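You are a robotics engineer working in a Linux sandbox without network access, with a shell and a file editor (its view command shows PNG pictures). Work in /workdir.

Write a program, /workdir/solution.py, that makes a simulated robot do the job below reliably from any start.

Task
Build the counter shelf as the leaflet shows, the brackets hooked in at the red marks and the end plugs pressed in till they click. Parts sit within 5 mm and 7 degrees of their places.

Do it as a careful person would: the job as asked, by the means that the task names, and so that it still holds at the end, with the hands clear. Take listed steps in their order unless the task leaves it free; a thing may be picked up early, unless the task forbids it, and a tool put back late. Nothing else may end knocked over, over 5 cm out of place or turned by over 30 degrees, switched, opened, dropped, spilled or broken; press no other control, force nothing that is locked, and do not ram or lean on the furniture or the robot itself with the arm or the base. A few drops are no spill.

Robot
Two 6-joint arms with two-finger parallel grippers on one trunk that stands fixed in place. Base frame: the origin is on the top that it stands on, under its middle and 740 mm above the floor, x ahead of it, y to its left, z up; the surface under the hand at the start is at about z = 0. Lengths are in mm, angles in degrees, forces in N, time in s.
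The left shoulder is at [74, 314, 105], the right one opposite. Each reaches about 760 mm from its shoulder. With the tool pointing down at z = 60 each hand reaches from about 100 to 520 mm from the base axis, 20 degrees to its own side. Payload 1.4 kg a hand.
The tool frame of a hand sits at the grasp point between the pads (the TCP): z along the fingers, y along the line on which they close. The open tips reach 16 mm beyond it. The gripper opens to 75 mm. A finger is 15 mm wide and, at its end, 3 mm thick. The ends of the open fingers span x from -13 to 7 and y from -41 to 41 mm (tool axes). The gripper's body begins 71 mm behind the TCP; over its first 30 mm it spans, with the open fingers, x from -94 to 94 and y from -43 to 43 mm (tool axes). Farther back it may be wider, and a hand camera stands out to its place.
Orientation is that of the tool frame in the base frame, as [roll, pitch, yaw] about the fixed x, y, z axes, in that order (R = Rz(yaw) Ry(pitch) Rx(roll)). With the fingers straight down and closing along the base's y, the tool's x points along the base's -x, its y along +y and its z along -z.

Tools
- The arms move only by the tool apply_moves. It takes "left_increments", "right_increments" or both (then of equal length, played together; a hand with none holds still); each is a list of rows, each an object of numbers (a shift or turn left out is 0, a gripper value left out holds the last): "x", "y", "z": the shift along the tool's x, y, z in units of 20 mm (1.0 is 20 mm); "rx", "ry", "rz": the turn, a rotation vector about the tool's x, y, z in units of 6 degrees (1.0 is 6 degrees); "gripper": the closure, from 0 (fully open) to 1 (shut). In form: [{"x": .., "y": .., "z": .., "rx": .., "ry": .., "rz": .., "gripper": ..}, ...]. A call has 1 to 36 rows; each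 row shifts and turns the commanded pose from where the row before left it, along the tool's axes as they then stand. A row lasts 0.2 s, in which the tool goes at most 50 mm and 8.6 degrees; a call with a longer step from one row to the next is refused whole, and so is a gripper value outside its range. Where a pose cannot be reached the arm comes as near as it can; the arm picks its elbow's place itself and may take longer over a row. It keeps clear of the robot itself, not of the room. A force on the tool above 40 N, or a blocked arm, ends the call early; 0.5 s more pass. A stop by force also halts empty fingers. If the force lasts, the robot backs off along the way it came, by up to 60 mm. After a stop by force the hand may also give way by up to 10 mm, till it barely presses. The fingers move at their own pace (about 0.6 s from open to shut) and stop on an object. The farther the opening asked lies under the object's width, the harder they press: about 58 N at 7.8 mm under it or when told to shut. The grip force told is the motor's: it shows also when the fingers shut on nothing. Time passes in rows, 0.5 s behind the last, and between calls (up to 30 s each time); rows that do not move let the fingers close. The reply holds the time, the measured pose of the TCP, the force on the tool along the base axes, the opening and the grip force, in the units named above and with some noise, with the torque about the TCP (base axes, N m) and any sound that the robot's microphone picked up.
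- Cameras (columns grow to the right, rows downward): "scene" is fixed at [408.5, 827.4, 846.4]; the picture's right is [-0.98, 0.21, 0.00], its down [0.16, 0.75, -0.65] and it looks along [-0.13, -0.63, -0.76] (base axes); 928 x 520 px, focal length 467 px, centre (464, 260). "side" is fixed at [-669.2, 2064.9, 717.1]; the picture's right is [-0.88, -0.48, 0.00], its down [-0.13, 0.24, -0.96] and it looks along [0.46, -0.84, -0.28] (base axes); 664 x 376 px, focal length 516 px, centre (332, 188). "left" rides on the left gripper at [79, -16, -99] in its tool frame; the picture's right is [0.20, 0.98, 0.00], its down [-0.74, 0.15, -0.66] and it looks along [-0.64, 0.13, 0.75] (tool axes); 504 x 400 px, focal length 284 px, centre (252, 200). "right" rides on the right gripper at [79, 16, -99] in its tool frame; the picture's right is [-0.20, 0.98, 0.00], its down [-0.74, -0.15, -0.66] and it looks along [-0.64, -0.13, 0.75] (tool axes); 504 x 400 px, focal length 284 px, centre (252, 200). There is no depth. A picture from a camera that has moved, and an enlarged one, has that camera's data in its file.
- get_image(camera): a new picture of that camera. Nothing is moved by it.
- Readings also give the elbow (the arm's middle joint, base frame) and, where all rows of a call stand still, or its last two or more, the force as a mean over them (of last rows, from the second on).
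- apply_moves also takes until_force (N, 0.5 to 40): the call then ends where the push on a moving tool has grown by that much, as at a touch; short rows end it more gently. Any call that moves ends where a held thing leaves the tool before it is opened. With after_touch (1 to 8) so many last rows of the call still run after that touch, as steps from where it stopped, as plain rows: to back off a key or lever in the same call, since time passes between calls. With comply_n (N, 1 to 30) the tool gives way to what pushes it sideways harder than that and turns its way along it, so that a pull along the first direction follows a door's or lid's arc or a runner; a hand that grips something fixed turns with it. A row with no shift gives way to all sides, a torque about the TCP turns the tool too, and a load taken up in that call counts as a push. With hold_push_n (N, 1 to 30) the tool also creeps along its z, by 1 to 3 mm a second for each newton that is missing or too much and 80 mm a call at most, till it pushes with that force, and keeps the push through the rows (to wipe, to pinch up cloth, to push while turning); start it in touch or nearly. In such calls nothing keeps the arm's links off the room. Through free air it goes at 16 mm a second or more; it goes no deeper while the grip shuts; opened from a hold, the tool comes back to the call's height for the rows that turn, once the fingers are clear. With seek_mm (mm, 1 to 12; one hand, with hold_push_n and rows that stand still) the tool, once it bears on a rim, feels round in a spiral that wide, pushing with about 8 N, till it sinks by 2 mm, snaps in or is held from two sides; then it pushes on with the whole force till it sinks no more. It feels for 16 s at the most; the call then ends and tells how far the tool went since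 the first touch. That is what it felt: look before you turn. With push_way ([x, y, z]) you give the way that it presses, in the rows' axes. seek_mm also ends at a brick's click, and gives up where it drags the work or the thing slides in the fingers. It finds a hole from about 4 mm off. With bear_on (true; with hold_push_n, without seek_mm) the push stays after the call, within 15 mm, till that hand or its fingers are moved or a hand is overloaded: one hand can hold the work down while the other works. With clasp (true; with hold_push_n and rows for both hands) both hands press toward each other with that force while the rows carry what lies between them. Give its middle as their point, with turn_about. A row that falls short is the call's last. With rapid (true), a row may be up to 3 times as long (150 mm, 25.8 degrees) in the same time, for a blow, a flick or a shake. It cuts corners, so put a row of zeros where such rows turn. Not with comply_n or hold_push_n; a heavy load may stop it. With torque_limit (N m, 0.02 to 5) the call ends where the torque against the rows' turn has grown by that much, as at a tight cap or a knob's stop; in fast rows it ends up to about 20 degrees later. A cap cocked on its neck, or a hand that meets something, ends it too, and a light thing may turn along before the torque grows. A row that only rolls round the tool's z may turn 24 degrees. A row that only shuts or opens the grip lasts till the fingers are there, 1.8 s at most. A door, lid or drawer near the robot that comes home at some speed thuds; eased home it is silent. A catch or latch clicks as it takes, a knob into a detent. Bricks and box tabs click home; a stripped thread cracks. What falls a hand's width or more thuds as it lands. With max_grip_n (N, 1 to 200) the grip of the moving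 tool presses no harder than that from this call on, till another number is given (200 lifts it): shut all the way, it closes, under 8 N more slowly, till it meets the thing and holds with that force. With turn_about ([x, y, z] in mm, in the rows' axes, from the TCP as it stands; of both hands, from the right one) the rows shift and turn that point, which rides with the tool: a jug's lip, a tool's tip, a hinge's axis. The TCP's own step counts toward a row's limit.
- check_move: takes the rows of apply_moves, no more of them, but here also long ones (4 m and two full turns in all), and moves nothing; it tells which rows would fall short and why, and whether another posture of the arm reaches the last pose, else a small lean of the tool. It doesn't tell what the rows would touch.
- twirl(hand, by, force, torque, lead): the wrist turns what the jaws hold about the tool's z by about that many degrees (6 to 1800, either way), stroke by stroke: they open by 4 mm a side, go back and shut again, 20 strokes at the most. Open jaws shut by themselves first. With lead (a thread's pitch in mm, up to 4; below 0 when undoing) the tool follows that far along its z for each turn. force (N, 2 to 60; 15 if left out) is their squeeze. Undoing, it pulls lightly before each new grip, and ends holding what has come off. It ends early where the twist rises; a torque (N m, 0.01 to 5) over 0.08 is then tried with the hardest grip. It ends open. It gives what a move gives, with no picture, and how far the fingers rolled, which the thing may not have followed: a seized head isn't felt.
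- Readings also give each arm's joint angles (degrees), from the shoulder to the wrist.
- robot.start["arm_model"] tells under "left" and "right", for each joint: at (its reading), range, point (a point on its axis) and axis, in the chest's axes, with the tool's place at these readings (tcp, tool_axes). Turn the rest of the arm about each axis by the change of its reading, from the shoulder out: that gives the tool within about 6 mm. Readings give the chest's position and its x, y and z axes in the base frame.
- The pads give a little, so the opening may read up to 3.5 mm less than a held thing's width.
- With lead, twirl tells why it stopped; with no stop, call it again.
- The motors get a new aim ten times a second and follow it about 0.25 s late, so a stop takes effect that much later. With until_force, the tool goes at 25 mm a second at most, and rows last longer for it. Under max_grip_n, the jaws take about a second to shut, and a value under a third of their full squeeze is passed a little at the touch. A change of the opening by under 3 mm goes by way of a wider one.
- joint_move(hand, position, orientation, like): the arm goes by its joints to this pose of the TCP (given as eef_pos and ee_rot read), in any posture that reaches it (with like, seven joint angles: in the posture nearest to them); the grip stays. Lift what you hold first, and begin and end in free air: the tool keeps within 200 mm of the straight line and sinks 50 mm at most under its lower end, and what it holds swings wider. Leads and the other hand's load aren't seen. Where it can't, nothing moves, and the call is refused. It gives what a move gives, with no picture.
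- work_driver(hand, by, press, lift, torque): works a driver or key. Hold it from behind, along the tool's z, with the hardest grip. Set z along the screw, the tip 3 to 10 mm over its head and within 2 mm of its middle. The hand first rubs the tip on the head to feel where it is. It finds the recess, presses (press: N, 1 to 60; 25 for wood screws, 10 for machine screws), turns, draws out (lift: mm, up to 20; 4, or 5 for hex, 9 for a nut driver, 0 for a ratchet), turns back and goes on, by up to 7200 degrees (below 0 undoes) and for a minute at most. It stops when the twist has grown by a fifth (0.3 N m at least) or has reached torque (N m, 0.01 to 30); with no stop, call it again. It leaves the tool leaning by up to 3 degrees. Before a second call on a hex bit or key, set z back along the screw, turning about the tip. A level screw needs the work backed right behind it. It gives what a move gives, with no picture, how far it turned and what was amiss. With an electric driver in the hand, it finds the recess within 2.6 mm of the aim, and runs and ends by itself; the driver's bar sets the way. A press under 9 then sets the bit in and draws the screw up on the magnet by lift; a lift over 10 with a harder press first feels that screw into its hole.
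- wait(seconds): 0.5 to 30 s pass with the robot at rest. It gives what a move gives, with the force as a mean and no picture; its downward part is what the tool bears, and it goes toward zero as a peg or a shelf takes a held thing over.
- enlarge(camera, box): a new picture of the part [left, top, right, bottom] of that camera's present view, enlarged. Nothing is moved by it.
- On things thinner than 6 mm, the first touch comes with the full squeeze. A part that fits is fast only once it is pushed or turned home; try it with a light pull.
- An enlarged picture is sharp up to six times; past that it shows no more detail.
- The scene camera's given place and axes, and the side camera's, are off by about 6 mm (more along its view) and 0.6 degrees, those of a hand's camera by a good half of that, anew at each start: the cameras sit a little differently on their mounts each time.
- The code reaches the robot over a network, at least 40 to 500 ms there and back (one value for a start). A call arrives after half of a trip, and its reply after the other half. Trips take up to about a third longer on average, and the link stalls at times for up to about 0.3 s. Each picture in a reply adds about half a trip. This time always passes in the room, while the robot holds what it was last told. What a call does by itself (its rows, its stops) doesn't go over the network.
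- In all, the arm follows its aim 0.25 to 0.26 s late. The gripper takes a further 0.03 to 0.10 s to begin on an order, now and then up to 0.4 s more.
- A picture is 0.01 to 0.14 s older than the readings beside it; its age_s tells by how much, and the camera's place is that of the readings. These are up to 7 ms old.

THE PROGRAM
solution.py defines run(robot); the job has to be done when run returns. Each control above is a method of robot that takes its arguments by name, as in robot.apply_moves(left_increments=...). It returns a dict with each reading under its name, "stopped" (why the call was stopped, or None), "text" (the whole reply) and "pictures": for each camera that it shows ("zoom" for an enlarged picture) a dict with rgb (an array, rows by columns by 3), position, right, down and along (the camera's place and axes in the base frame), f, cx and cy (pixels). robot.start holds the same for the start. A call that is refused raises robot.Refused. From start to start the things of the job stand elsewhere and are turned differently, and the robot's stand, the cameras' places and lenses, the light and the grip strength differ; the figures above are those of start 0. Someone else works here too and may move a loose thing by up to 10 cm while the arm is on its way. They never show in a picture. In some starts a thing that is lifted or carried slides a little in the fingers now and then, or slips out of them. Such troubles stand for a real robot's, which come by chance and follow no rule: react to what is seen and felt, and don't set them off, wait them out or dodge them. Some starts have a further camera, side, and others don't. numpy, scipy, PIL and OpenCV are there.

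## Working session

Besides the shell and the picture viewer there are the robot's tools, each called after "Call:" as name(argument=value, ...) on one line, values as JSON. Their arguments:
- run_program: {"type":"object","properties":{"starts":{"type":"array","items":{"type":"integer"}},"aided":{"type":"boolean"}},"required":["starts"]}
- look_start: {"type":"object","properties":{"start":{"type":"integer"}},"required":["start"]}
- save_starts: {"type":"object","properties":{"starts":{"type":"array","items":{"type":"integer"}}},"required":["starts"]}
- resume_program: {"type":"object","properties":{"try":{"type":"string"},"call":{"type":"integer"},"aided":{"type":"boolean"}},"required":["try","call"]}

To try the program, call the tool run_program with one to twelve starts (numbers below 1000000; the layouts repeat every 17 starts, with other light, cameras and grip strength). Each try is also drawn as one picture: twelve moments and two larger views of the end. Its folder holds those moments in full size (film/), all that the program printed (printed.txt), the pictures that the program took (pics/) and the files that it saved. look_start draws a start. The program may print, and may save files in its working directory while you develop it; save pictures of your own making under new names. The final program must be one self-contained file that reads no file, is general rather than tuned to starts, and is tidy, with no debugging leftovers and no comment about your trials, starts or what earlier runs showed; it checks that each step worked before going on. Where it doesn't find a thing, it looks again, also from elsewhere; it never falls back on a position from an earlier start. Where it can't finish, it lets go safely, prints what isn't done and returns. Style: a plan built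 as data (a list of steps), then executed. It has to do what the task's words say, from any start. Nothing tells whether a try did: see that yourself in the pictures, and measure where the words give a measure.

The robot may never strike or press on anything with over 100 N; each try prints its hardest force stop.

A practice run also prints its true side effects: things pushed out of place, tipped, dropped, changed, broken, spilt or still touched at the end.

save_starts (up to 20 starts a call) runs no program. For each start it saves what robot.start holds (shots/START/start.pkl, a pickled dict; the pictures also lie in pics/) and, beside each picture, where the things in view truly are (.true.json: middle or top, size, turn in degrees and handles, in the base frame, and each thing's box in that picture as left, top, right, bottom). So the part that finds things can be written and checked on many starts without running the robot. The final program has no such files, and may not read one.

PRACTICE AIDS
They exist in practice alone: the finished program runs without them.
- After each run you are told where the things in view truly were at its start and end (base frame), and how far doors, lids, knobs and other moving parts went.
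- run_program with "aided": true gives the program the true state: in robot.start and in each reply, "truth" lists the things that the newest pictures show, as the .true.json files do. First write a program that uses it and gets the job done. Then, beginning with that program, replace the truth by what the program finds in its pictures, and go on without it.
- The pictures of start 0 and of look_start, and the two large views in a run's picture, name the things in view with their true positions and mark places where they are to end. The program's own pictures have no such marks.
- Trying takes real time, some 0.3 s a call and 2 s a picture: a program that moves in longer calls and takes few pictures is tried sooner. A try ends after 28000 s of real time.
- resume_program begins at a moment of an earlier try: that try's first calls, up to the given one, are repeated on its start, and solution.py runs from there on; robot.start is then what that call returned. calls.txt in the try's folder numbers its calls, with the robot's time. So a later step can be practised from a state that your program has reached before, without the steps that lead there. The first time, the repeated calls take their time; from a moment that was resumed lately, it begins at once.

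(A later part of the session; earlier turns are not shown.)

```bash
cd /workdir; export OMP_NUM_THREADS=1; cat dev/fk2.py; (timeout 900 python3 dev/fk2.py 6 > /tmp/fk2_6.out 2>&1 &) ; cat src/k_plan.py
```

```text
# offline run of the whole plan with truth instead of the survey, no vision
import sys,os,json
sys.path.insert(0,'/workdir/dev');from fake import *
Fake.wait=lambda s,**k:s.reply()
n=int(sys.argv[1]);os.makedirs(f'/tmp/start{n}',exist_ok=True);os.chdir(f'/tmp/start{n}');open('log.txt','w')
g={};exec(open('/workdir/dev/h.py').read(),g);R=Fake(n%17);P=g['prog'];np=P.np
P.World.digest=lambda s,e,v,wanted=(),**k:list(wanted);P.World.find_fingers=lambda s,a:True;P.Fitting.miss=(lambda f:lambda s,k:f(s,k) if k is None else np.zeros(3))(P.Fitting.miss);P.is_seated=(lambda f:lambda p,T:f(p,T) or P.norm(p.pose[:3,3]-T[:3,3])<25)(P.is_seated);P.Fitting.press=(lambda f:lambda s:f(s) or True)(P.Fitting.press)
def so(leg,part,f=P.shut_on): R.w=float(leg.grasp.width);f(leg,part)
P.shut_on=so;P.View.__init__=lambda s,p,c:(P.Lens.__init__(s,p,c),setattr(s,'rgb',np.zeros((2,2,3))))[0]
def complete(S):
    W=S.world
    if W.things:
        for b in S.lost: W.add(b.name,b.pose,(2,2))
        return
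    if len(sys.argv)>2: W0,_=g['restore'](f'/workdir/runs/{sys.argv[2]}/ck_s.pkl',None);bodies=W0.things
    else: bodies=g['truth_bodies'](json.load(open(f'/workdir/shots/truth{n%17}.json')))
    for b in bodies: W.add(b.name,b.pose,(1,.3))
    c=np.mean([b.middle for b in W.things if 'tray' in b.name],0);W.furnish(c[0]+255)
    if not W.find('leaflet'): W.add('leaflet',P.level(c[0]+130,c[1],0,-90),(1,1))
P.Survey.complete=complete
g['run'](R);print('time',R.t)
# ---------------------------------------------------------------------------
# The plan
# ---------------------------------------------------------------------------

def in_the_way(world, part):
    """Whether a long part lies so close to another loose one that it had better go first."""
    others = [b for b in world.things if b.name in ("bracket", "board", "rail") and b.name != part.name and not world.is_built(b)]
    return part.name in ("board", "rail") and bool(others) and clearance(shell(part.shape), part.pose, solids(others), 30.0)[0] < 26


def choose(world, step, place, built):
    """The best trip to a place for any of the loose parts."""
    world.set_wall()
    parts = [b for b in world.find(step.kind) if b not in built.values()]
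    parts = sorted([b for b in parts if world.holder(b)] or parts, key=lambda b: norm(b.middle - place[:3, 3]) - 1000 * in_the_way(world, b))
    best = Trip(np.inf, np.inf, parts[RANDOM.integers(len(parts))])
    for margin in (11, 5, 0):
        if best.cost > ASIDE - 2:
            world.set_guard(margin)
            for part in parts:
                if best.cost > 1:
                    trip = Journey(world, part, place).best()
                    note(part.middle, trip.cost, trip.taking, [leg.arm.name for leg in trip.legs])
                    best = min(best, trip._replace(cost=trip.cost - 1.5 * in_the_way(world, part)), key=lambda t: t.cost)
    return best


def fetch(world, trip):
    """Gets a part into the hand that is to fit it, and gives whether it lies there as planned.

    A part that is hard to take is first drawn into the open, and one that can't be brought to its place is set aside.
    """
    part = trip.part
    drawing = trip.taking > 1.5 and flat_side(part) and Drags(world, part).best(trip.taking - 0.5)
    if drawing:
        drag(part, *drawing)
    if drawing or not trip.legs:
        raise Lost(part)
    for leg in trip.legs:
        world.mishaps.append(leg)
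        planned = take(leg, part)
        world.mishaps.pop()
        if not planned:
            return False
    if trip.place is None:
        set_aside(leg.arm)
        raise Lost(part)
    return True


def fit_part(world, step, built):
    """Brings a part to its place and puts it in, unless one sits there already."""
    supports = [built[name] for name in step.on]
    place = site(step, supports)
    for part in world.find(step.kind):
        if not world.holder(part) and is_seated(part, place):
            world.belief.attach(part, bearer(supports))
            built[step.name] = part
            return
    trip = choose(world, step, place, built)
    if not fetch(world, trip):
        return
    leg = trip.legs[-1]
    world.mishaps.append(leg)
    fitting = Fitting(leg.arm, step, supports, trip.place)
    fitting.run()
    built[step.name] = trip.part
    if step.kind == "plug" and not any(fitting.press() for _ in range(3)):
        print(f"The {step.name} is in, but no click was heard.")
    for arm in (leg.arm.other, leg.arm):
        park(arm)


# on: the steps whose parts bear this one; offset: its place from them; spots: what to watch, from its place
Step = collections.namedtuple("Step", "name action kind on offset spots", defaults=[(), None, None])
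FOOT, HOOKS, STEM = grid(0, 0, 56), grid(0, -5, -15), grid(0, 0, 5)
ENDS, PEGS = grid((-SOCKET_X, SOCKET_X), -10, 5), grid((-PEG_X, PEG_X), 0, 4)
PLAN = [
    Step("plinth", set_plinth, "plinth"),
    Step("left upright", fit_part, "upright", ["plinth"], (-SOCKET_X, SOCKET_Y, PLINTH_TOP), FOOT),
    Step("right upright", fit_part, "upright", ["plinth"], (SOCKET_X, SOCKET_Y, PLINTH_TOP), FOOT),
    Step("lower left bracket", fit_part, "bracket", ["left upright"], (0, -10, 102), HOOKS),
    Step("lower right bracket", fit_part, "bracket", ["right upright"], (0, -10, 102), HOOKS),
    Step("lower board", fit_part, "board", ["lower left bracket", "lower right bracket"], (0, -50, 0), ENDS),
    Step("lower rail", fit_part, "rail", ["lower board"], (0, HOLE_Y, BOARD), PEGS),
    Step("upper left bracket", fit_part, "bracket", ["left upright"], (0, -10, 230), HOOKS),
    Step("upper right bracket", fit_part, "bracket", ["right upright"], (0, -10, 230), HOOKS),
    Step("upper board", fit_part, "board", ["upper left bracket", "upper right bracket"], (0, -50, 0), ENDS),
    Step("upper rail", fit_part, "rail", ["upper board"], (0, HOLE_Y, BOARD), PEGS),
    Step("left plug", fit_part, "plug", ["left upright"], (0, 0, 280), STEM),
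    Step("right plug", fit_part, "plug", ["right upright"], (0, 0, 280), STEM),
]
ATTEMPTS, SETBACKS = 30, 14


def get_ready(world):
    """Lifts the hands clear, and finds how their cameras sit."""
    for arm in world.arms:
        world.play({arm: arm.paced([arm.q, arm.posture(shift(z=45) @ arm.hand.pose)])})
        found = world.find_fingers(arm)
        park(arm)
        arm.realign()
        if not found:
            world.find_fingers(arm)


def recover(world, lost=(), clear=()):
    """After a mishap: puts down held parts of the kinds to clear, takes free hands away, and gives the parts to seek."""
    lost = list(lost)

    def attempt(action, *arguments):
        try:
            action(*arguments)
        except Failed:
            pass
        except Lost as loss:
            lost.extend(loss.args)

    attempt(lambda: world.call("wait", seconds=0.5))
    for arm in world.arms:
        if arm.held and arm.held.name in clear:
            lost.append(arm.held)
            attempt(set_aside, arm)
    for arm in world.arms:
        if arm.shut and not arm.held:
            attempt(let_go, arm)
    lost = [b for b in world.things if b in lost and not world.holder(b) and not world.is_built(b)]
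    for arm in world.arms * 2:
        if not arm.held:
            attempt(park, arm)
    fixtures = [b for b in world.things if b.name in FIXTURES[:3] and b not in lost]
    for eye in (world, *world.arms):
        attempt(world.look, eye, fixtures)
    for part in lost:
        if part in world.things:
            world.remove(part)
    return lost


def do_step(world, step, built):
    """Tries a step till it is done. Gives whether it is."""
    lost, world.setbacks, world.mishaps = [], 0, []
    for attempt in range(ATTEMPTS):
        note("=====", step.name, attempt)
        try:
            if lost or all(b in built.values() for b in world.find(step.kind)):
                Survey(world, lost).complete()
                lost = []
                for arm in world.arms:
                    park(arm)
            if all(b in built.values() for b in world.find(step.kind)):
                raise Failed(f"no {step.kind} is to be seen")
            step.action(world, step, built)
        except (Failed, Lost) as failure:
            note("FAILED", failure)
            world.setbacks += 1
            lost = recover(world, failure.args if isinstance(failure, Lost) else (), ("upright", "rail", "plug") * (world.setbacks % 4 == 0))
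        if step.name in built or world.setbacks == SETBACKS:
            break
    return step.name in built


def run(robot):
    world, built = World(robot), {}
    try:
        get_ready(world)
        all(do_step(world, step, built) for step in PLAN)
    except Failed as failure:
        print("Stopped:", failure)
    finally:
        recover(world, clear=PARTS)
        undone = [step.name for step in PLAN if step.name not in built]
        print("Not done: " + ", ".join(undone) + "." if undone else "The shelf is built.")
```

```bash
cd /workdir; cat src/h_grasps.py
```

```text
# ---------------------------------------------------------------------------
# Grasps: how a part can be held, and which holds suit a place
# ---------------------------------------------------------------------------

SPARE, BACK, LIFT = 18.0, 34.0, 40.0    # the extra opening, and how far the hand stands off and lifts
ASIDE = 20.0                            # the cost of having to lay a part down somehow and start afresh
# pose: the tool in the part's frame; firmness: up to 1; rough: whether the part settles between the pads as it will;
# entry: the tool before the fingers shut; gape: more opening, for a finger that slides in under the part
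Grasp = collections.namedtuple("Grasp", "pose width firmness rough entry gape", defaults=[1, False, None, 0])


def flush_grasps(kind):
    """The holds with both pads flat on the part."""
    shape = SHAPES[kind]
    pad = grid(range(-29, 8, 2), 1, range(-15, 16, 2))
    pad = pad[TIPS[1].depth(pad) < 0]
    body = np.vstack([shell(PALM), grouped(np.array([[79, 0, -100, 30.0], [-44, 0, -120, 35]]))])
    for axis, width, points in PARTS[kind].grips:
        closing, across = np.eye(3)[axis], np.eye(3)[(axis + 1) % 3]
        G = np.array([frame(point, rot(angle * closing) @ across, flip * closing) @ shift(z=-6)
                      for point in points for angle in range(0, 360, 5 if shape.radius < 30 else 10) for flip in (1, -1)])
        fingers = np.vstack([moved(shift(y=s * (width / 2 + 1.5)), shell(TIPS[s]))[0] for s in (-1, 1)])
        for T in G[(clearance(body, G, shape.planes) > 6) & (clearance(fingers, G, shape.planes) > 0.5)]:
            spots = [apply(T, pad * (1, s * (width / 2 - 0.7), 1)) for s in (-1, 1)]
            spots = min((p[shape.depth(p) < 0] for p in spots), key=len)
            if len(spots) >= 12:
                lever = norm(np.cross(spots.mean(0) - shape.centre, closing))
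                yield T, width, min(1, len(spots) / 80) ** 0.5 - lever * PARTS[kind].weight / 400, False, T, 0


def pinches(kind, up):
    """Rough holds from above on a part that lies flat."""
    for (axis, width, middle, height), flip, twist, lean, rock in itertools.product(
            PARTS[kind].flats, (1, -1), (0, -10, 10), range(-45, 46, 15), range(-24, 25, 8)):
        T = frame(middle, -up, rot(twist * up) @ np.multiply(flip, axis)) @ turn(x=rock) @ turn(y=lean) @ shift(z=-12)
        lowest = (apply(T, grid((-7, 7), (-width / 2 - SPARE / 2 - 3, width / 2 + SPARE / 2 + 3), 16)) @ up).min()
        overlap = height * np.cos(np.radians(rock)) - 1 - width * np.sin(np.radians(abs(rock)))
        if overlap > 2.5 and up @ (middle - SHAPES[kind].centre) > -1:
            T = shift(*up * (up @ middle + 4 - height / 2 - lowest)) @ T
            yield T, width, overlap / 12 - 0.7 - (abs(lean) + 2 * abs(twist) + width) / 150, True, T, 0


def scoops(up):
    """Rough holds on a board that lies flat: one finger slides in under a long edge, and lifts it on shutting."""
    for x, side, swing, pitch, flip in itertools.product(range(-72, 73, 18), (1, -1), range(-36, 37, 12), (14, 19, 25, 32), (1, -1)):
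        edge, inward = np.array([x, 48 * side, BOARD / 2]), rot(swing * up) @ (0, -side, 0)
        steep = frame(edge - up * (BOARD / 2 + 0.6) - inward * (4 + abs(swing) / 8), inward - np.tan(np.radians(pitch)) * up, flip * up)
        firmness = -0.1 - abs(x) / 200 - abs(swing) / 100
        yield frame(edge, inward, flip * up) @ shift(z=-5), BOARD, firmness, True, steep @ shift(y=37.5 * flip, z=-16), 75


@functools.cache
def grasps(kind, up=None):
    """The holds on a kind of part, as arrays; with the rough ones if it lies flat with this direction of its own up."""
    rough = [*pinches(kind, np.array(up)), *(scoops(np.array(up)) if kind == "board" else ())] if up else []
    return Grasp(*map(np.array, zip(*flush_grasps(kind), *rough)))


def flat_side(part):
    """The direction of its own that a part has up if it lies flat, else None."""
    thin = np.ptp(part.shape.corners, axis=0).argmin()
    return tuple(np.sign(part.pose[2, thin]) * np.eye(3)[thin]) if abs(part.pose[2, thin]) > 0.85 and part.parent is None else None


def holds_on(part):
    return grasps(part.name, flat_side(part)) if PARTS[part.name].flats and flat_side(part) else grasps(part.name)


def some(holds, index):
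    return Grasp(*(values[index] for values in holds))


def ease(arm, holds, stations, blockers):
    """For each hold, how easy the hardest station is, from 0 (impossible) to 1.

    A station is (the part's pose, the extra opening, how far the hand stands back).
    """
    q = np.array([arm.posture(T @ holds.pose @ shift(z=-back)) for T, _, back in stations])
    slack = arm.leeway(q).min(0)
    room = np.where(slack > 2.5, 25.0, 0)
    for postures, (_, spare, back) in zip(q, stations):
        for width in np.unique(holds.width):
            part = np.nonzero((room > 1) & (holds.width == width))[0]
            if len(part):
                here = arm.room(postures[part], blockers, min(75, width + spare))
                room[part] = np.minimum(room[part], here - (2 if back == BACK else 0))
    easy = 0.65 * np.minimum(1, np.sqrt(abs(room) / 12)) + 0.35 * np.minimum(1, slack / 14)
    return np.where(room > 1, easy * np.minimum(1, slack / 8), 0)


def stretch(arm, tools):
    """What it costs to have the hand far out, or close to the other shoulder."""
    out = norm(tools[..., :2, 3] - arm.shoulder[:2, 3])
    near = norm(tools[..., :3, 3] - 166 * tools[..., :3, 2] - arm.other.shoulder[:3, 3])
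    return np.clip((out - 480) / 100, 0, 1.5) + np.clip((290 - near) / 80, 0, 2)


def grip_stations(T, spare=SPARE):
    return [(T, spare, back) for back in (0, BACK / 2, BACK)]


def way_in(kind, place):
    """The part's poses on its way to its place."""
    return [place @ shift(*offset) for offset, _, _ in PARTS[kind].way]


def lift_stations(T, spare=SPARE):
    return grip_stations(T, spare) + [(shift(z=LIFT) @ T, 0, 0)]


def pick_ease(arm, holds, part, give=0):
    """For each hold: how easy it is to take, the tool's pose for that in the part's frame, and the extra opening.

    In a tight place the fingers open less, or come askew and let the part turn as they shut; give: the mm by which
    they may brush a tray.
    """
    trays = [b for b in arm.world.things if b.name in TRAYS]
    blockers = np.vstack([arm.world.blockers(arm, [part, *trays, *arm.other.bodies]), solids(trays) + (0, 0, 0, give)])
    best, entries, spares = np.zeros(len(holds.pose)), holds.entry.copy(), np.full(len(holds.pose), SPARE)
    hinges = unit(np.cross(part.pose[2, :3], holds.pose[:, :3, 1]))
    for tilt, spare in ((0, SPARE), (0, 11), (0, 7), (10, 14), (-10, 14), (20, 16), (-20, 16), (30, SPARE), (-30, SPARE)):
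        if best.max() < 0.6 and (not tilt or PARTS[part.name].weight < 1):
            poses = spun(holds.entry, np.c_[0 * hinges, tilt * hinges], np.zeros(3))
            easy = ease(arm, holds._replace(pose=poses, width=holds.width + holds.gape), lift_stations(part.pose, spare), blockers)
            easy *= (1 - abs(tilt) / 50 - (SPARE - spare) ** 2 / 300) * ~(holds.rough & bool(tilt))
            better = easy > best
            best[better], entries[better], spares[better] = easy[better], poses[better], spare
    return best, entries, spares + holds.gape


def place_ease(arm, holds, kind, place, without=()):
    """For each of the part's equal turns, and each hold."""
    blockers = arm.world.blockers(arm, [*without, *arm.other.bodies])
    places = [place @ turn(z=angle) for angle in PARTS[kind].turns]
    return np.array([ease(arm, holds, [(W, 0, 0) for W in way_in(kind, T)] + grip_stations(T), blockers) for T in places]) * ~holds.rough


def cost_of(easy):
    return np.where(easy > 0, 1 - easy, np.inf)


def cheapest(costs, count):
    """The indices of a varied lot of low costs."""
    order = np.argsort(costs + 0.35 * RANDOM.random(len(costs)))
    return order[np.isfinite(costs[order])][:count]


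class Meetings:
    """Ways to pass a part from hand to hand in the air."""

    def __init__(self, world, part, holds):
        self.world, self.part, self.holds = world, part, holds
        self.blockers = solids([world.table, world.room, world.guard] + [b for b in world.things if b is not part])
        T = frame(RANDOM.uniform((120, -220, 170), (400, 220, 440), (5000, 3)), *RANDOM.standard_normal((2, 5000, 3)))
        T = T @ shift(*-part.centre)
        self.places = T[clearance(shell(part.shape), T, self.blockers, 60) > 55][:2000]

    def reach(self, arm, index):
        return np.array([arm.leeway(arm.posture(self.places @ G)) for G in self.holds.pose[index]])

    def rate(self, arm, own, others):
        """For the arm's holds against the other arm's: how well the two go together, from 0 to 1."""
        holds, common = self.holds, (self.reach(arm, own) > 10) * 1.0 @ (self.reach(arm.other, others) > 10).T
        room = np.zeros(common.shape)
        for row, k in enumerate(own):
            hand = solids(arm.hand_at(holds.pose[k], holds.width[k] + SPARE) + arm.hand_at(holds.pose[k], holds.width[k])[2:])
            for width in np.unique(holds.width[others]):
                alike = (common[row] > 1) & (holds.width[others] == width)
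                balls, G = arm.other.hand_balls(width + SPARE), holds.pose[others[alike]]
                room[row, alike] = clearance(balls, G, hand)
        return np.where(room > 7, 0.7 * np.sqrt(abs(room) / 25) + 0.3 * np.minimum(1, common / 25), 0)

    def place(self, arm, own, other):
        """Where the part can be while the arm and the other one have these holds, or None."""
        pair, holds = ((arm, own), (arm.other, other)), self.holds
        slack = np.minimum(*(self.reach(a, [k])[0] for a, k in pair))
        for T in self.places[cheapest(cost_of((slack > 7) * np.minimum(slack / 25, 1)) + self.places[:, 2, 3] / 500, 25)]:
            postures = [a.posture(np.array([T @ holds.pose[k] @ shift(z=-b) for b in (0, BACK / 2, BACK, BACK + 15)])) for a, k in pair]
            if all(a.leeway(q).min() > 4 and a.room(q, self.blockers, holds.width[k] + SPARE).min() > 22
                   and a.apart(q, a.other.ghost(p[0], holds.width[j]), holds.width[k] + SPARE).min() > 6
                   and a.room(q, solids([Body("part", self.part.shape, T)]), hand=False).min() > 15
                   for (a, k), (_, j), q, p in zip(pair, pair[::-1], postures, postures[::-1])):
                return T


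# A leg of a part's journey: the arm takes it with a grasp, where it lies (at is None), from the other hand, or after
# it has been put down; entry and spare: the tool's pose and the extra opening before the fingers shut
Leg = collections.namedtuple("Leg", "arm grasp entry spare at rests", defaults=[SPARE, None, False])
# taking: the cost of the first leg alone; place: where the part goes, in the turn that suits; None to set it aside
Trip = collections.namedtuple("Trip", "cost taking part legs place", defaults=[(), None])


class Journey:
    """Finds the best way to bring a part to a place: directly, by putting it down once, or from hand to hand."""

    def __init__(self, world, part, place):
        self.world, self.part, self.place = world, part, place
        holds, holder = holds_on(part), world.holder(part)
        if holder:
            own = (inv(part.local), holder.gap + 0.5, 1, holder.rough, inv(part.local), 0)
            holds = Grasp(*(np.concatenate([[value], rest]) for value, rest in zip(own, holds)))
        self.holds, self.starts, self.ends, self.turns, self.entries = holds, {}, {}, {}, {}
        for arm in world.arms:
            if holder:
                self.starts[arm] = cost_of((np.arange(len(holds.pose)) == 0) * (arm is holder))
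                self.entries[arm] = holds.pose, 0 * holds.width + SPARE
            else:
                taking, entries, spares = pick_ease(arm, holds, part, np.clip(world.setbacks - 2, 0, 4))
                askew = norm(rotvec(np.linalg.solve(entries, holds.pose)))
                self.starts[arm] = cost_of(taking) + self.drawbacks(arm, part.pose) + askew / 25
                self.entries[arm] = entries, spares
            turns = np.array(PARTS[part.name].turns)
            costs = 1.5 * cost_of(place_ease(arm, holds, part.name, place, [part])) + [self.drawbacks(arm, place @ turn(z=a)) for a in turns]
            self.ends[arm], self.turns[arm] = costs.min(0), turns[costs.argmin(0)]

    def drawbacks(self, arm, T):
        """What each hold costs on the part at a pose; more if it is like one with which this step went wrong."""
        holds, mishaps = self.holds, [leg.grasp.pose for leg in self.world.mishaps if leg.arm is arm]
        blame = sum(0.2 + 0.7 * np.exp(-(abs(holds.pose - G) * (1, 1, 1, 0.02)).sum((1, 2)) ** 2) for G in mishaps)
        return 0.7 * (1 - holds.firmness) + stretch(arm, T @ holds.pose) + blame + 0.08 * RANDOM.random(len(holds.pose))

    def meetings(self):
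        return Meetings(self.world, self.part, self.holds)

    def direct(self, arm):
        cost = self.starts[arm] + self.ends[arm]
        yield cost.min(), [(arm, cost.argmin())]

    def by_table(self, arm):
        """Only a plug stands well on the table."""
        first = cheapest(self.starts[arm], 12)
        if self.part.name != "plug" or not len(first):
            return
        places = np.array([shift(x, y, 10) @ turn(z=a) for x, y, a in RANDOM.uniform((120, -500, 0), (420, 550, 360), (800, 3))])
        others = solids([self.world.room] + [b for b in self.world.things if b is not self.part])
        places = places[(clearance(shell(self.part.shape), places, others, 30) > 28) & (self.world.beyond(places[:, :3, 3]) < -60)]

        def there(hand, index, costs):
            holds = some(self.holds, np.tile(index, len(places)))
            holds = holds._replace(pose=np.repeat(places, len(index), 0) @ holds.pose)
            easy = ease(hand, holds, lift_stations(np.eye(4)), self.world.blockers(hand, [self.part, *hand.other.bodies]))
            return (cost_of(easy) + stretch(hand, holds.pose)).reshape(len(places), -1) + costs[index]

        before = there(arm, first, self.starts[arm])
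        for taker in self.world.arms:
            last = cheapest(self.ends[taker] + cost_of(self.holds.pose[:, 2, 2] < -0.55), 16)
            if len(last):
                after = there(taker, last, self.ends[taker])
                k = (before.min(1) + after.min(1)).argmin()
                yield before[k].min() + after[k].min() + 0.3, [(arm, first[before[k].argmin()]), (taker, last[after[k].argmin()], places[k], True)]

    def across(self, arm):
        first, last = cheapest(self.starts[arm], 30), cheapest(self.ends[arm.other], 50)
        if len(first) and len(last):
            cost = self.starts[arm][first, None] + self.ends[arm.other][last] + cost_of(self.meetings.rate(arm, first, last)) + 1
            for i, j in zip(*np.unravel_index(cheapest(cost.ravel(), 12), cost.shape)):
                at = self.meetings.place(arm, first[i], last[j])
                if at is not None:
                    yield cost[i, j], [(arm, first[i]), (arm.other, last[j], at)]
                    return

    def there_and_back(self, arm):
        first, last = cheapest(self.starts[arm], 20), cheapest(self.ends[arm], 20)
        if len(first) and len(last):
            weakness = 0.5 * (1 - self.holds.firmness) + cost_of(~self.holds.rough)
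            middle = cheapest(0.6 * weakness, 200)
            before, after = (cost_of(self.meetings.rate(arm, own, middle)) + costs[own, None]
                             for own, costs in ((first, self.starts[arm]), (last, self.ends[arm])))
            cost = before.min(0) + after.min(0) + weakness[middle] + 2
            for m in cheapest(cost, 12):
                i, j = first[before[:, m].argmin()], last[after[:, m].argmin()]
                at = [self.meetings.place(arm, k, middle[m]) for k in (i, j)]
                if at[0] is not None and at[1] is not None:
                    yield cost[m], [(arm, i), (arm.other, middle[m], at[0]), (arm, j, at[1])]
                    return

    def aside(self, arm):
        yield self.starts[arm].min() + ASIDE, [(arm, self.starts[arm].argmin())]

    def best(self):
        """The cheapest trip; its cost is infinite if there is none."""
        cost, legs = np.inf, None
        for way, enough in ((self.direct, 1.4), (self.by_table, 1.8), (self.across, 2.9), (self.there_and_back, ASIDE), (self.aside, np.inf)):
            cost, legs = min([(cost, legs)] + [found for arm in self.world.arms for found in way(arm)], key=lambda f: f[0])
            if cost < enough:
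                (arm, k), *later = legs
                taking, plan = self.starts[arm][k], [Leg(arm, some(self.holds, k), *(values[k] for values in self.entries[arm]))]
                for arm, k, *rest in later:
                    plan.append(Leg(arm, some(self.holds, k), self.holds.pose[k], SPARE, *rest))
                return Trip(cost, taking, self.part, plan, self.place @ turn(z=self.turns[arm][k]) if cost < ASIDE else None)
        return Trip(cost, cost, self.part)


class Drags:
    """Ways to draw a part that lies flat in a bad place into the open, under shut fingertips."""

    def __init__(self, world, part):
        self.world, self.part = world, part
        self.blockers = {arm: world.blockers(arm, [part, *arm.other.bodies]) for arm in world.arms}
        others = solids([world.room, world.guard, *(arm.links[0] for arm in world.arms), *(b for b in world.things if b is not part)])
        ways = np.arange(0, 261, 4)[:, None, None] * np.array([turn(z=angle)[:3, 0] for angle in range(0, 360, 5)])
        room = clearance(shell(part.shape), shifts(ways + (0, 0, 2.5)) @ part.pose, others, 30.0).reshape(ways.shape[:2])
        free = (np.minimum.accumulate(room) > min(room[0, 0], 1) - 1) & (norm(ways) > 15)
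        outside = world.beyond(apply(part.pose, part.shape.corners) + ways[:, :, None]).max(2)
        free &= outside <= max(0, outside[0, 0])
        index = cheapest(-room[free] / 120, 60)
        self.ways = ways[free][index]
        self.costs = np.minimum(self.pick_costs(), 4) + norm(self.ways) / 800 - room[free][index] / 300 if len(index) else np.zeros(0)

    def pick_costs(self):
        """What it would cost to take the part after each of the ways."""
        part, holds, costs = self.part, holds_on(self.part), []
        weakness = 0.7 * (1 - holds.firmness) + norm(rotvec(np.linalg.solve(holds.entry, holds.pose))) / 25
        for arm in self.world.arms:
            clear = clearance(arm.hand_balls(75), part.pose @ holds.entry, solids([self.world.table])) > 0
            index = np.concatenate([cheapest(cost_of(clear & (holds.rough == rough)) + 0.4 * weakness, 40) for rough in (False, True)])
            tools = (shifts(self.ways)[:, None] @ part.pose @ holds.entry[index]).reshape(-1, 4, 4)
            easy = ease(arm, Grasp(tools, np.tile((holds.width + holds.gape)[index], len(self.ways))), lift_stations(np.eye(4)), self.blockers[arm])
            costs.append(((cost_of(easy) + stretch(arm, tools)).reshape(len(self.ways), -1) + weakness[index]).min(1, initial=np.inf))
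        return np.min(costs, 0)

    def best(self, below):
        """The arm, its tool in the part's frame, and the way, for the drag that leaves the cheapest pick; or None."""
        shape, T = self.part.shape, self.part.pose
        tops = shape.skin[shape.skin_normal @ T[2, :3] > 0.8]
        for way in self.ways[cheapest(np.where(self.costs < below, 3 * self.costs, np.inf), 12)]:
            ahead = shape.skin.mean(0) + 0.15 * np.ptp(shape.corners, axis=0) * (unit(way) @ T[:3, :3])
            spot = apply(T, tops[norm(tops - ahead).argmin()])
            tools = frame(spot, RANDOM.normal((0, 0, -1), (0.5, 0.5, 0), (500, 3)), RANDOM.standard_normal((500, 3))) @ shift(z=-16)
            stations = [(shift(*share * way), 0, back) for share, back in ((0, BACK), (0, 0), (0.33, 0), (0.67, 0), (1, 0), (1, BACK))]
            costs = np.array([cost_of(ease(arm, Grasp(tools, np.zeros(500)), stations, self.blockers[arm])) + stretch(arm, tools) + tools[:, 2, 2]
                              for arm in self.world.arms])
            if costs.min() < np.inf:
                side, k = np.unravel_index(costs.argmin(), costs.shape)
                return self.world.arms[side], inv(T) @ tools[k], way
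```

```bash
cd /workdir; cat src/i_skills.py
```

```text
# ---------------------------------------------------------------------------
# Handling the parts
# ---------------------------------------------------------------------------

def note(*words):
    pass


def park(arm):
    if arm.sweep(arm.q, arm.rest) > 40:
        arm.go(arm.rest)


def approach(arm, T):
    """Moves coarsely to near a pose; the other arm makes way if it must."""
    goal = arm.posture(arm.stand_off(T))
    if not arm.other.shut and arm.room(goal, solids(arm.other.bodies), load=arm.load(), enough=70)[0] < 65:
        park(arm.other)
        goal = arm.posture(arm.stand_off(T))
    try:
        arm.go(goal)
    except Failed:
        if arm.other.shut or arm.other.sweep(arm.other.q, arm.other.rest) < 40:
            raise
        park(arm.other)
        arm.go(goal)


def reach_for(leg, part):
    """Brings the open fingers round a part, by sight."""
    arm, world = leg.arm, leg.arm.world
    arm.set_gap(leg.grasp.width + leg.spare)
    approach(arm, part.pose @ leg.entry @ shift(z=-BACK))
    world.unsettle(part, 2)
    for attempt in range(3):
        if part not in world.look(arm, [part]):
            raise Lost(part)
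        miss = difference(part.pose @ leg.entry @ shift(z=8 - BACK), arm.hand.pose)
        note("pre", miss)
        if attempt and norm(miss[:3]) < min(5, 0.28 * leg.spare):
            break
        arm.hover(part.pose @ leg.entry @ shift(z=8 - BACK), pace=4)
    for attempt in range(3):
        miss = arm.hover(part.pose @ leg.entry)
        note("at", miss)
        if norm(miss[:3]) < 2.2 + 0.5 * attempt:
            break


def rub(arm, T, way, force):
    """Sets the fingertips down at a pose and draws them along a way, bearing down."""
    push = np.array([0, 0, -force])
    note("low", arm.glide(T, push=push, pace=2, strength=2, fade=4), arm.force)
    try:
        arm.carrying = push + 0.4 * force * unit(way)
        note("rub", arm.glide(shift(*way) @ T, strength=1.5, fade=4), arm.force)
    finally:
        arm.carrying = np.zeros(3)


def drag(part, arm, tool, way):
    note("drag", arm.name, (part.pose @ tool)[:3, 2], part.middle, way)
    arm.pinch_air()
    approach(arm, shift(z=25) @ part.pose @ tool)
    arm.world.unsettle(part, 2)
    arm.world.look(arm, [part])
    arm.hover(shift(z=12) @ part.pose @ tool)
    rub(arm, part.pose @ tool, way, 4.0)
    part.pose = shift(*way) @ part.pose
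    arm.glide(arm.hand.pose @ shift(z=-BACK), pace=4, strength=2, fade=4)


def shut_on(leg, part):
    arm, grasp = leg.arm, leg.grasp
    if grasp.gape:
        rub(arm, shift(z=-3) @ part.pose @ leg.entry, 22 * (part.pose @ grasp.pose)[:3, 2], 1.5)
    elif grasp.rough:
        arm.set_gap(grasp.width + 9)
        note("low", arm.glide(part.pose @ leg.entry @ shift(z=6), push=(0, 0, -1.5), strength=2, fade=6), arm.force)
    arm.set_gap(0)
    note("gap", arm.gap, grasp.width)
    if not -4 - 4 * grasp.rough < arm.gap - grasp.width < 2.5 + 8 * grasp.rough:
        arm.set_gap(grasp.width + leg.spare)
        let_go(arm)
        raise Lost(part)


def grip(leg, part):
    """Takes hold of a part. It then lies flat between the pads, about where it was."""
    arm, grasp, belief = leg.arm, leg.grasp, leg.arm.world.belief
    shut_on(leg, part)
    off = np.eye(4) if grasp.gape else inv(part.pose @ leg.entry) @ arm.hand.pose
    belief.attach(part, arm.hand)
    part.local = inv(grasp.pose @ shift(off[0, 3], 0, off[2, 3]) @ turn(y=rotvec(off)[1]))
    spread = np.array((1.5, 0.2, 1.5, 0.3, 1.5, 0.3)) * (1 + norm(rotvec(inv(leg.entry) @ grasp.pose)) / 15)
    belief.loosen(part, (3, 0.3, 4, 2, 4, 1) if grasp.gape else (3, 2, 3, 9, 5, 8) if grasp.rough else spread, arm.hand.pose, keep=0)
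    arm.held, arm.rough = part, bool(grasp.rough)


def let_go(arm):
    arm.held = None
    if arm.shut:
        arm.set_gap(arm.gap + SPARE)
    for back in (BACK, BACK - 7, BACK - 14):
        with contextlib.suppress(Barred):
            note("back", back, arm.glide(arm.hand.pose @ shift(z=-back), pace=4, strength=2, fade=4))
            break


def check_hold(arm):
    """Sees how the part lies in the fingers now."""
    arm.world.unsettle(arm.held, 3)
    before = arm.held.local
    arm.world.look(arm, [arm.held])
    note("slid", difference(inv(before), inv(arm.held.local)))


def pick(leg, part):
    arm = leg.arm
    reach_for(leg, part)
    grip(leg, part)
    note("lift", arm.glide(shift(z=LIFT) @ arm.hand.pose, pace=4, strength=2.2, fade=4))
    check_hold(arm)


def put_down(arm, T):
    part, belief = arm.held, arm.world.belief
    approach(arm, shift(z=15) @ T @ inv(part.local))
    check_hold(arm)
    arm.hover(shift(z=10) @ T @ inv(part.local))
    note("down", arm.glide(shift(z=-2) @ T @ inv(part.local), push=(0, 0, -1), pace=2))
    belief.attach(part, None)
    part.pose = shift(*part.pose[:2, 3] - T[:2, 3]) @ T
    belief.loosen(part, (3, 3, 0.5, 0.5, 0.5, 3), upright_axes(part), keep=0)
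    let_go(arm)
    arm.world.look(arm, [part])


def set_aside(arm):
    """Lays the part in a hand on a free spot of the table, as flat as the hand allows."""
    part, world, count = arm.held, arm.world, 4000
    lying = np.array(rests(part.name))[RANDOM.integers(part.name != "plug" and part.name != "board", len(rests(part.name)), count)]
    askew = RANDOM.standard_normal((count, 2)) * RANDOM.choice((0, 10, 40), (count, 1))
    x, y, yaw = RANDOM.uniform((130, -560, 0), (480, 660, 360), (count, 3)).T
    places = spun(spun(lying, np.column_stack([x, y, 0 * x, askew, 0 * x]), part.centre), np.outer(yaw, np.eye(6)[5]), part.centre)
    heights = RANDOM.choice((0, 0, 8, 20), count)
    places[:, 2, 3] = heights - (places[:, 2, :3] @ part.shape.corners.T).min(1)
    room = clearance(shell(part.shape), places, solids([world.room] + [b for b in world.things if b is not part]), 40.0)
    holds = Grasp(places @ inv(part.local), np.full(count, arm.gap))
    easy = ease(arm, holds, lift_stations(np.eye(4)), world.blockers(arm, arm.other.bodies)) * (room > 15)
    easy *= world.beyond(moved(places, part.shape.corners[:, [0, 1, 2, 2]])).max(1) < 0
    if not easy.any():
        raise Failed(f"no room to put the {part.name} down")
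    put_down(arm, places[np.where(easy > 0, 0.3 * easy + room / 80 - norm(askew) / 20 - heights / 10 - stretch(arm, holds.pose), -99).argmax()])


def hand_over(leg, part):
    taker, giver = leg.arm, leg.arm.other
    approach(giver, leg.at @ inv(part.local))
    check_hold(giver)
    note("offer", giver.hover(leg.at @ inv(part.local), pace=5, fade=6))
    reach_for(leg, part)
    grip(leg, part)
    giver.held = None
    taker.world.play({arm: arm.aim(arm.q)[None] for arm in (taker, giver)}, rapid=True)
    let_go(giver)
    check_hold(taker)
    park(giver)


def take(leg, part):
    """Does one leg of a journey. Gives whether the part then lies in the hand as planned."""
    note("leg", leg.arm.name, leg.grasp.pose[:3, 3], leg.grasp.pose[:3, 2], leg.grasp.pose[:3, 0], leg.grasp.width, leg.grasp.firmness, leg.spare, norm(rotvec(inv(leg.entry) @ leg.grasp.pose)))
    if leg.rests:
        put_down(leg.arm.world.holder(part), leg.at)
    if leg.at is not None and not leg.rests:
        hand_over(leg, part)
    elif not leg.arm.held:
        pick(leg, part)
    off = difference(inv(part.local), leg.grasp.pose)
    return norm(off[:3]) < 5 and norm(off[3:]) < 4


def site(step, supports):
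    """Where a step's part belongs, from the parts that bear it."""
    T = supports[0].pose
    if len(supports) == 2:
        U = supports[1].pose
        up = T[:3, 2] + U[:3, 2]
        along = unit(U[:3, 3] - T[:3, 3])
        T = frame((T[:3, 3] + U[:3, 3]) / 2, up - (up @ along) * along, np.cross(up, along))
    return T @ shift(*step.offset)


def bearer(supports):
    """The part that a fitted one goes along with."""
    return supports[0].chain()[0 if len(supports) == 1 else -1]


def is_seated(part, place):
    spec = PARTS[part.name]
    points = np.vstack([spec.keys, part.centre])
    return any(abs(apply(inv(place @ turn(z=angle)) @ part.pose, points) - points).max() < 4.8 for angle in spec.turns)


class Fitting:
    """Puts the part in a hand into its place, watched by all cameras that see it."""

    def __init__(self, arm, step, supports, place):
        self.arm, self.world, self.part, self.step, self.supports = arm, arm.world, arm.held, step, supports
        self.spec, self.turn = PARTS[step.kind], turn(z=180 * ((inv(site(step, supports)) @ place)[0, 0] < 0))
        self.eyes = [arm, arm.world]

    def goal(self, stage):
        return site(self.step, self.supports) @ self.turn @ shift(*self.spec.way[stage][0]) if stage is not None \
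            else site(self.step, self.supports) @ self.turn

    def tool(self, stage):
        return self.goal(stage) @ inv(self.part.local)

    def miss(self, stage):
        """How far the key points are from a stage of the way, along the part's axes."""
        return abs(apply(inv(self.goal(stage)) @ self.part.pose, self.spec.keys) - self.spec.keys).max(0)

    def spots(self):
        return apply(self.goal(None), self.step.spots)

    def look(self):
        bodies = [self.part, *self.supports]
        return [b for eye in self.eyes for b in self.world.look(eye, bodies, self.spots())]

    def doubt(self):
        """How unsure the key points are, each against the nearest part that is to bear it."""
        keys = self.spec.keys
        nearest = np.argmin([norm(apply(self.part.pose, keys) - b.middle) for b in self.supports], 0)
        return np.max([self.world.belief.spreads(self.part, self.supports[k], keys[nearest == k]) for k in set(nearest)], 0)

    def call_watcher(self):
        """Brings the other hand's camera to where it sees most."""
        arm, watcher, world = self.arm, self.arm.other, self.world
        ghosts = [b for k in range(len(self.spec.way)) for b in arm.ghost(arm.posture(self.tool(k)))] if arm.held else []
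        ghosts += arm.ghost(arm.posture(self.tool(None) @ shift(z=-BACK)), 75) if arm.held else []
        if world.send_to(watcher, world.vantages(watcher, self.spots(), [self.part, *self.supports], ghosts)):
            self.eyes = [watcher, arm, world]
        note("watcher", watcher in self.eyes)

    def line_up(self, offset):
        for attempt in range(7):
            self.arm.hover(self.goal(0) @ shift(*offset) @ inv(self.part.local), fade=10 if attempt < 3 else 16)
            if attempt < 2 or attempt % 2:
                self.look()
            miss = abs(apply(inv(self.goal(0) @ shift(*offset)) @ self.part.pose, self.spec.keys) - self.spec.keys).max(0)
            note("miss", miss, "doubt", self.doubt())
            if (miss < np.array(self.spec.slack) * (1 + 0.1 * attempt)).all():
                return

    def back_out(self, stage):
        for back in range(stage - 1, -1, -1):
            self.arm.glide(self.tool(back), pace=2, strength=2.3, fade=5)

    def caught(self):
        return self.miss(None).max() < self.spec.caught

    def push_in(self):
        """Follows the way. Where it is held up, it comes back out and gives False."""
        for stage, (_, push, near) in list(enumerate(self.spec.way))[-1 if self.caught() else 1:]:
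            with contextlib.suppress(Failed):
                self.arm.glide(self.tool(stage), push=self.goal(None)[:3, :3] @ push, pace=2, strength=2.3, fade=7)
            self.world.unsettle(self.part, 1)
            self.look()
            note("stage", stage, self.miss(stage), self.arm.force)
            if self.miss(stage).max() > near and not self.world.clicked and not self.caught():
                self.back_out(stage)
                return False
        return True

    def release(self):
        """Lets go, and gives whether the part then sits in its place."""
        world, part = self.world, self.part
        world.belief.attach(part, bearer(self.supports))
        held = part.local
        let_go(self.arm)
        for again in (False, True):
            if again:
                self.call_watcher()
            part.local = held
            away = difference(part.pose, self.goal(None), part.centre)[:3]
            part.pose = blend(part.pose, self.goal(None), 0.5)
            world.belief.loosen(part, (1 + again, (1 + again) * 60 / (40 + part.shape.radius)), keep=0)
            world.belief.loosen(part, (0, 0, 0.4 * norm(away), 0, 0, 0))
            seen = self.look()
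            note("final", self.miss(None), difference(part.pose, self.goal(None)), part in seen)
            if part in seen and is_seated(part, self.goal(None)):
                return True
        world.belief.attach(part, None)
        if part not in seen:
            raise Lost(part)
        return False

    def press(self):
        """Presses on the part's top with shut fingers, ever harder till it has clicked."""
        arm, world, up = self.arm, self.world, self.goal(None)[:3, 2]
        arm.pinch_air()
        tip = min(grid((-6, 6), 0, 15), key=lambda point: arm.hand.pose[:3, :3] @ point @ up)
        T = shift(*apply(self.part.pose, (0, 0, 14)) - apply(arm.hand.pose, tip)) @ arm.hand.pose
        arm.hover(shift(*9 * up) @ T)
        arm.glide(shift(*-2 * up) @ T, push=-2 * up, pace=2, strength=2, fade=4)
        q, sideways = arm.q, np.zeros(3)
        for force in (6, 10, 14, 18, 22, 26):
            if force < 15 or not world.clicked:
                world.play({arm: np.linspace(joints(arm.command), arm.aim(q, -force * up - sideways) + arm.bias, 5)[1:]}, rapid=True)
                sideways += 0.5 * ((arm.force @ up) * up - arm.force)
                note("press", force, arm.force, world.clicked)
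        world.play({arm: np.linspace(joints(arm.command), arm.aim(q), 8)[1:]}, rapid=True)
        arm.glide(shift(*9 * up) @ T @ shift(z=-20), pace=4, strength=2, fade=4)
        return world.clicked

    def prepare(self, attempt):
        """Lines the part up before its place, with more care at each attempt."""
        for body in [self.part, self.supports[0].chain()[-1]] if attempt else self.supports:
            self.world.unsettle(body, 0.7 + min(attempt, 2))
        self.look()
        note("first", self.miss(0), "doubt", self.doubt())
        if attempt or (self.doubt() > 0.4 * np.array(self.spec.slack)).any():
            self.call_watcher()
            self.look()
        self.line_up(RANDOM.standard_normal(3) * np.minimum(self.spec.slack, 1.5) * 0.25 * max(0, attempt - 1))

    def run(self):
        arm, part = self.arm, self.part
        self.world.clicked = False
        approach(arm, self.tool(0))
        check_hold(arm)
        for attempt in range(4):
            if not self.caught():
                self.prepare(attempt)
            if self.push_in():
                again = Leg(arm, Grasp(inv(part.local), arm.gap + 0.5), inv(part.local))
                if self.release():
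                    return
                reach_for(again, part)
                grip(again, part)
                if not self.caught():
                    self.back_out(len(self.spec.way))
        raise Failed(f"the {self.step.name} doesn't go in")
```

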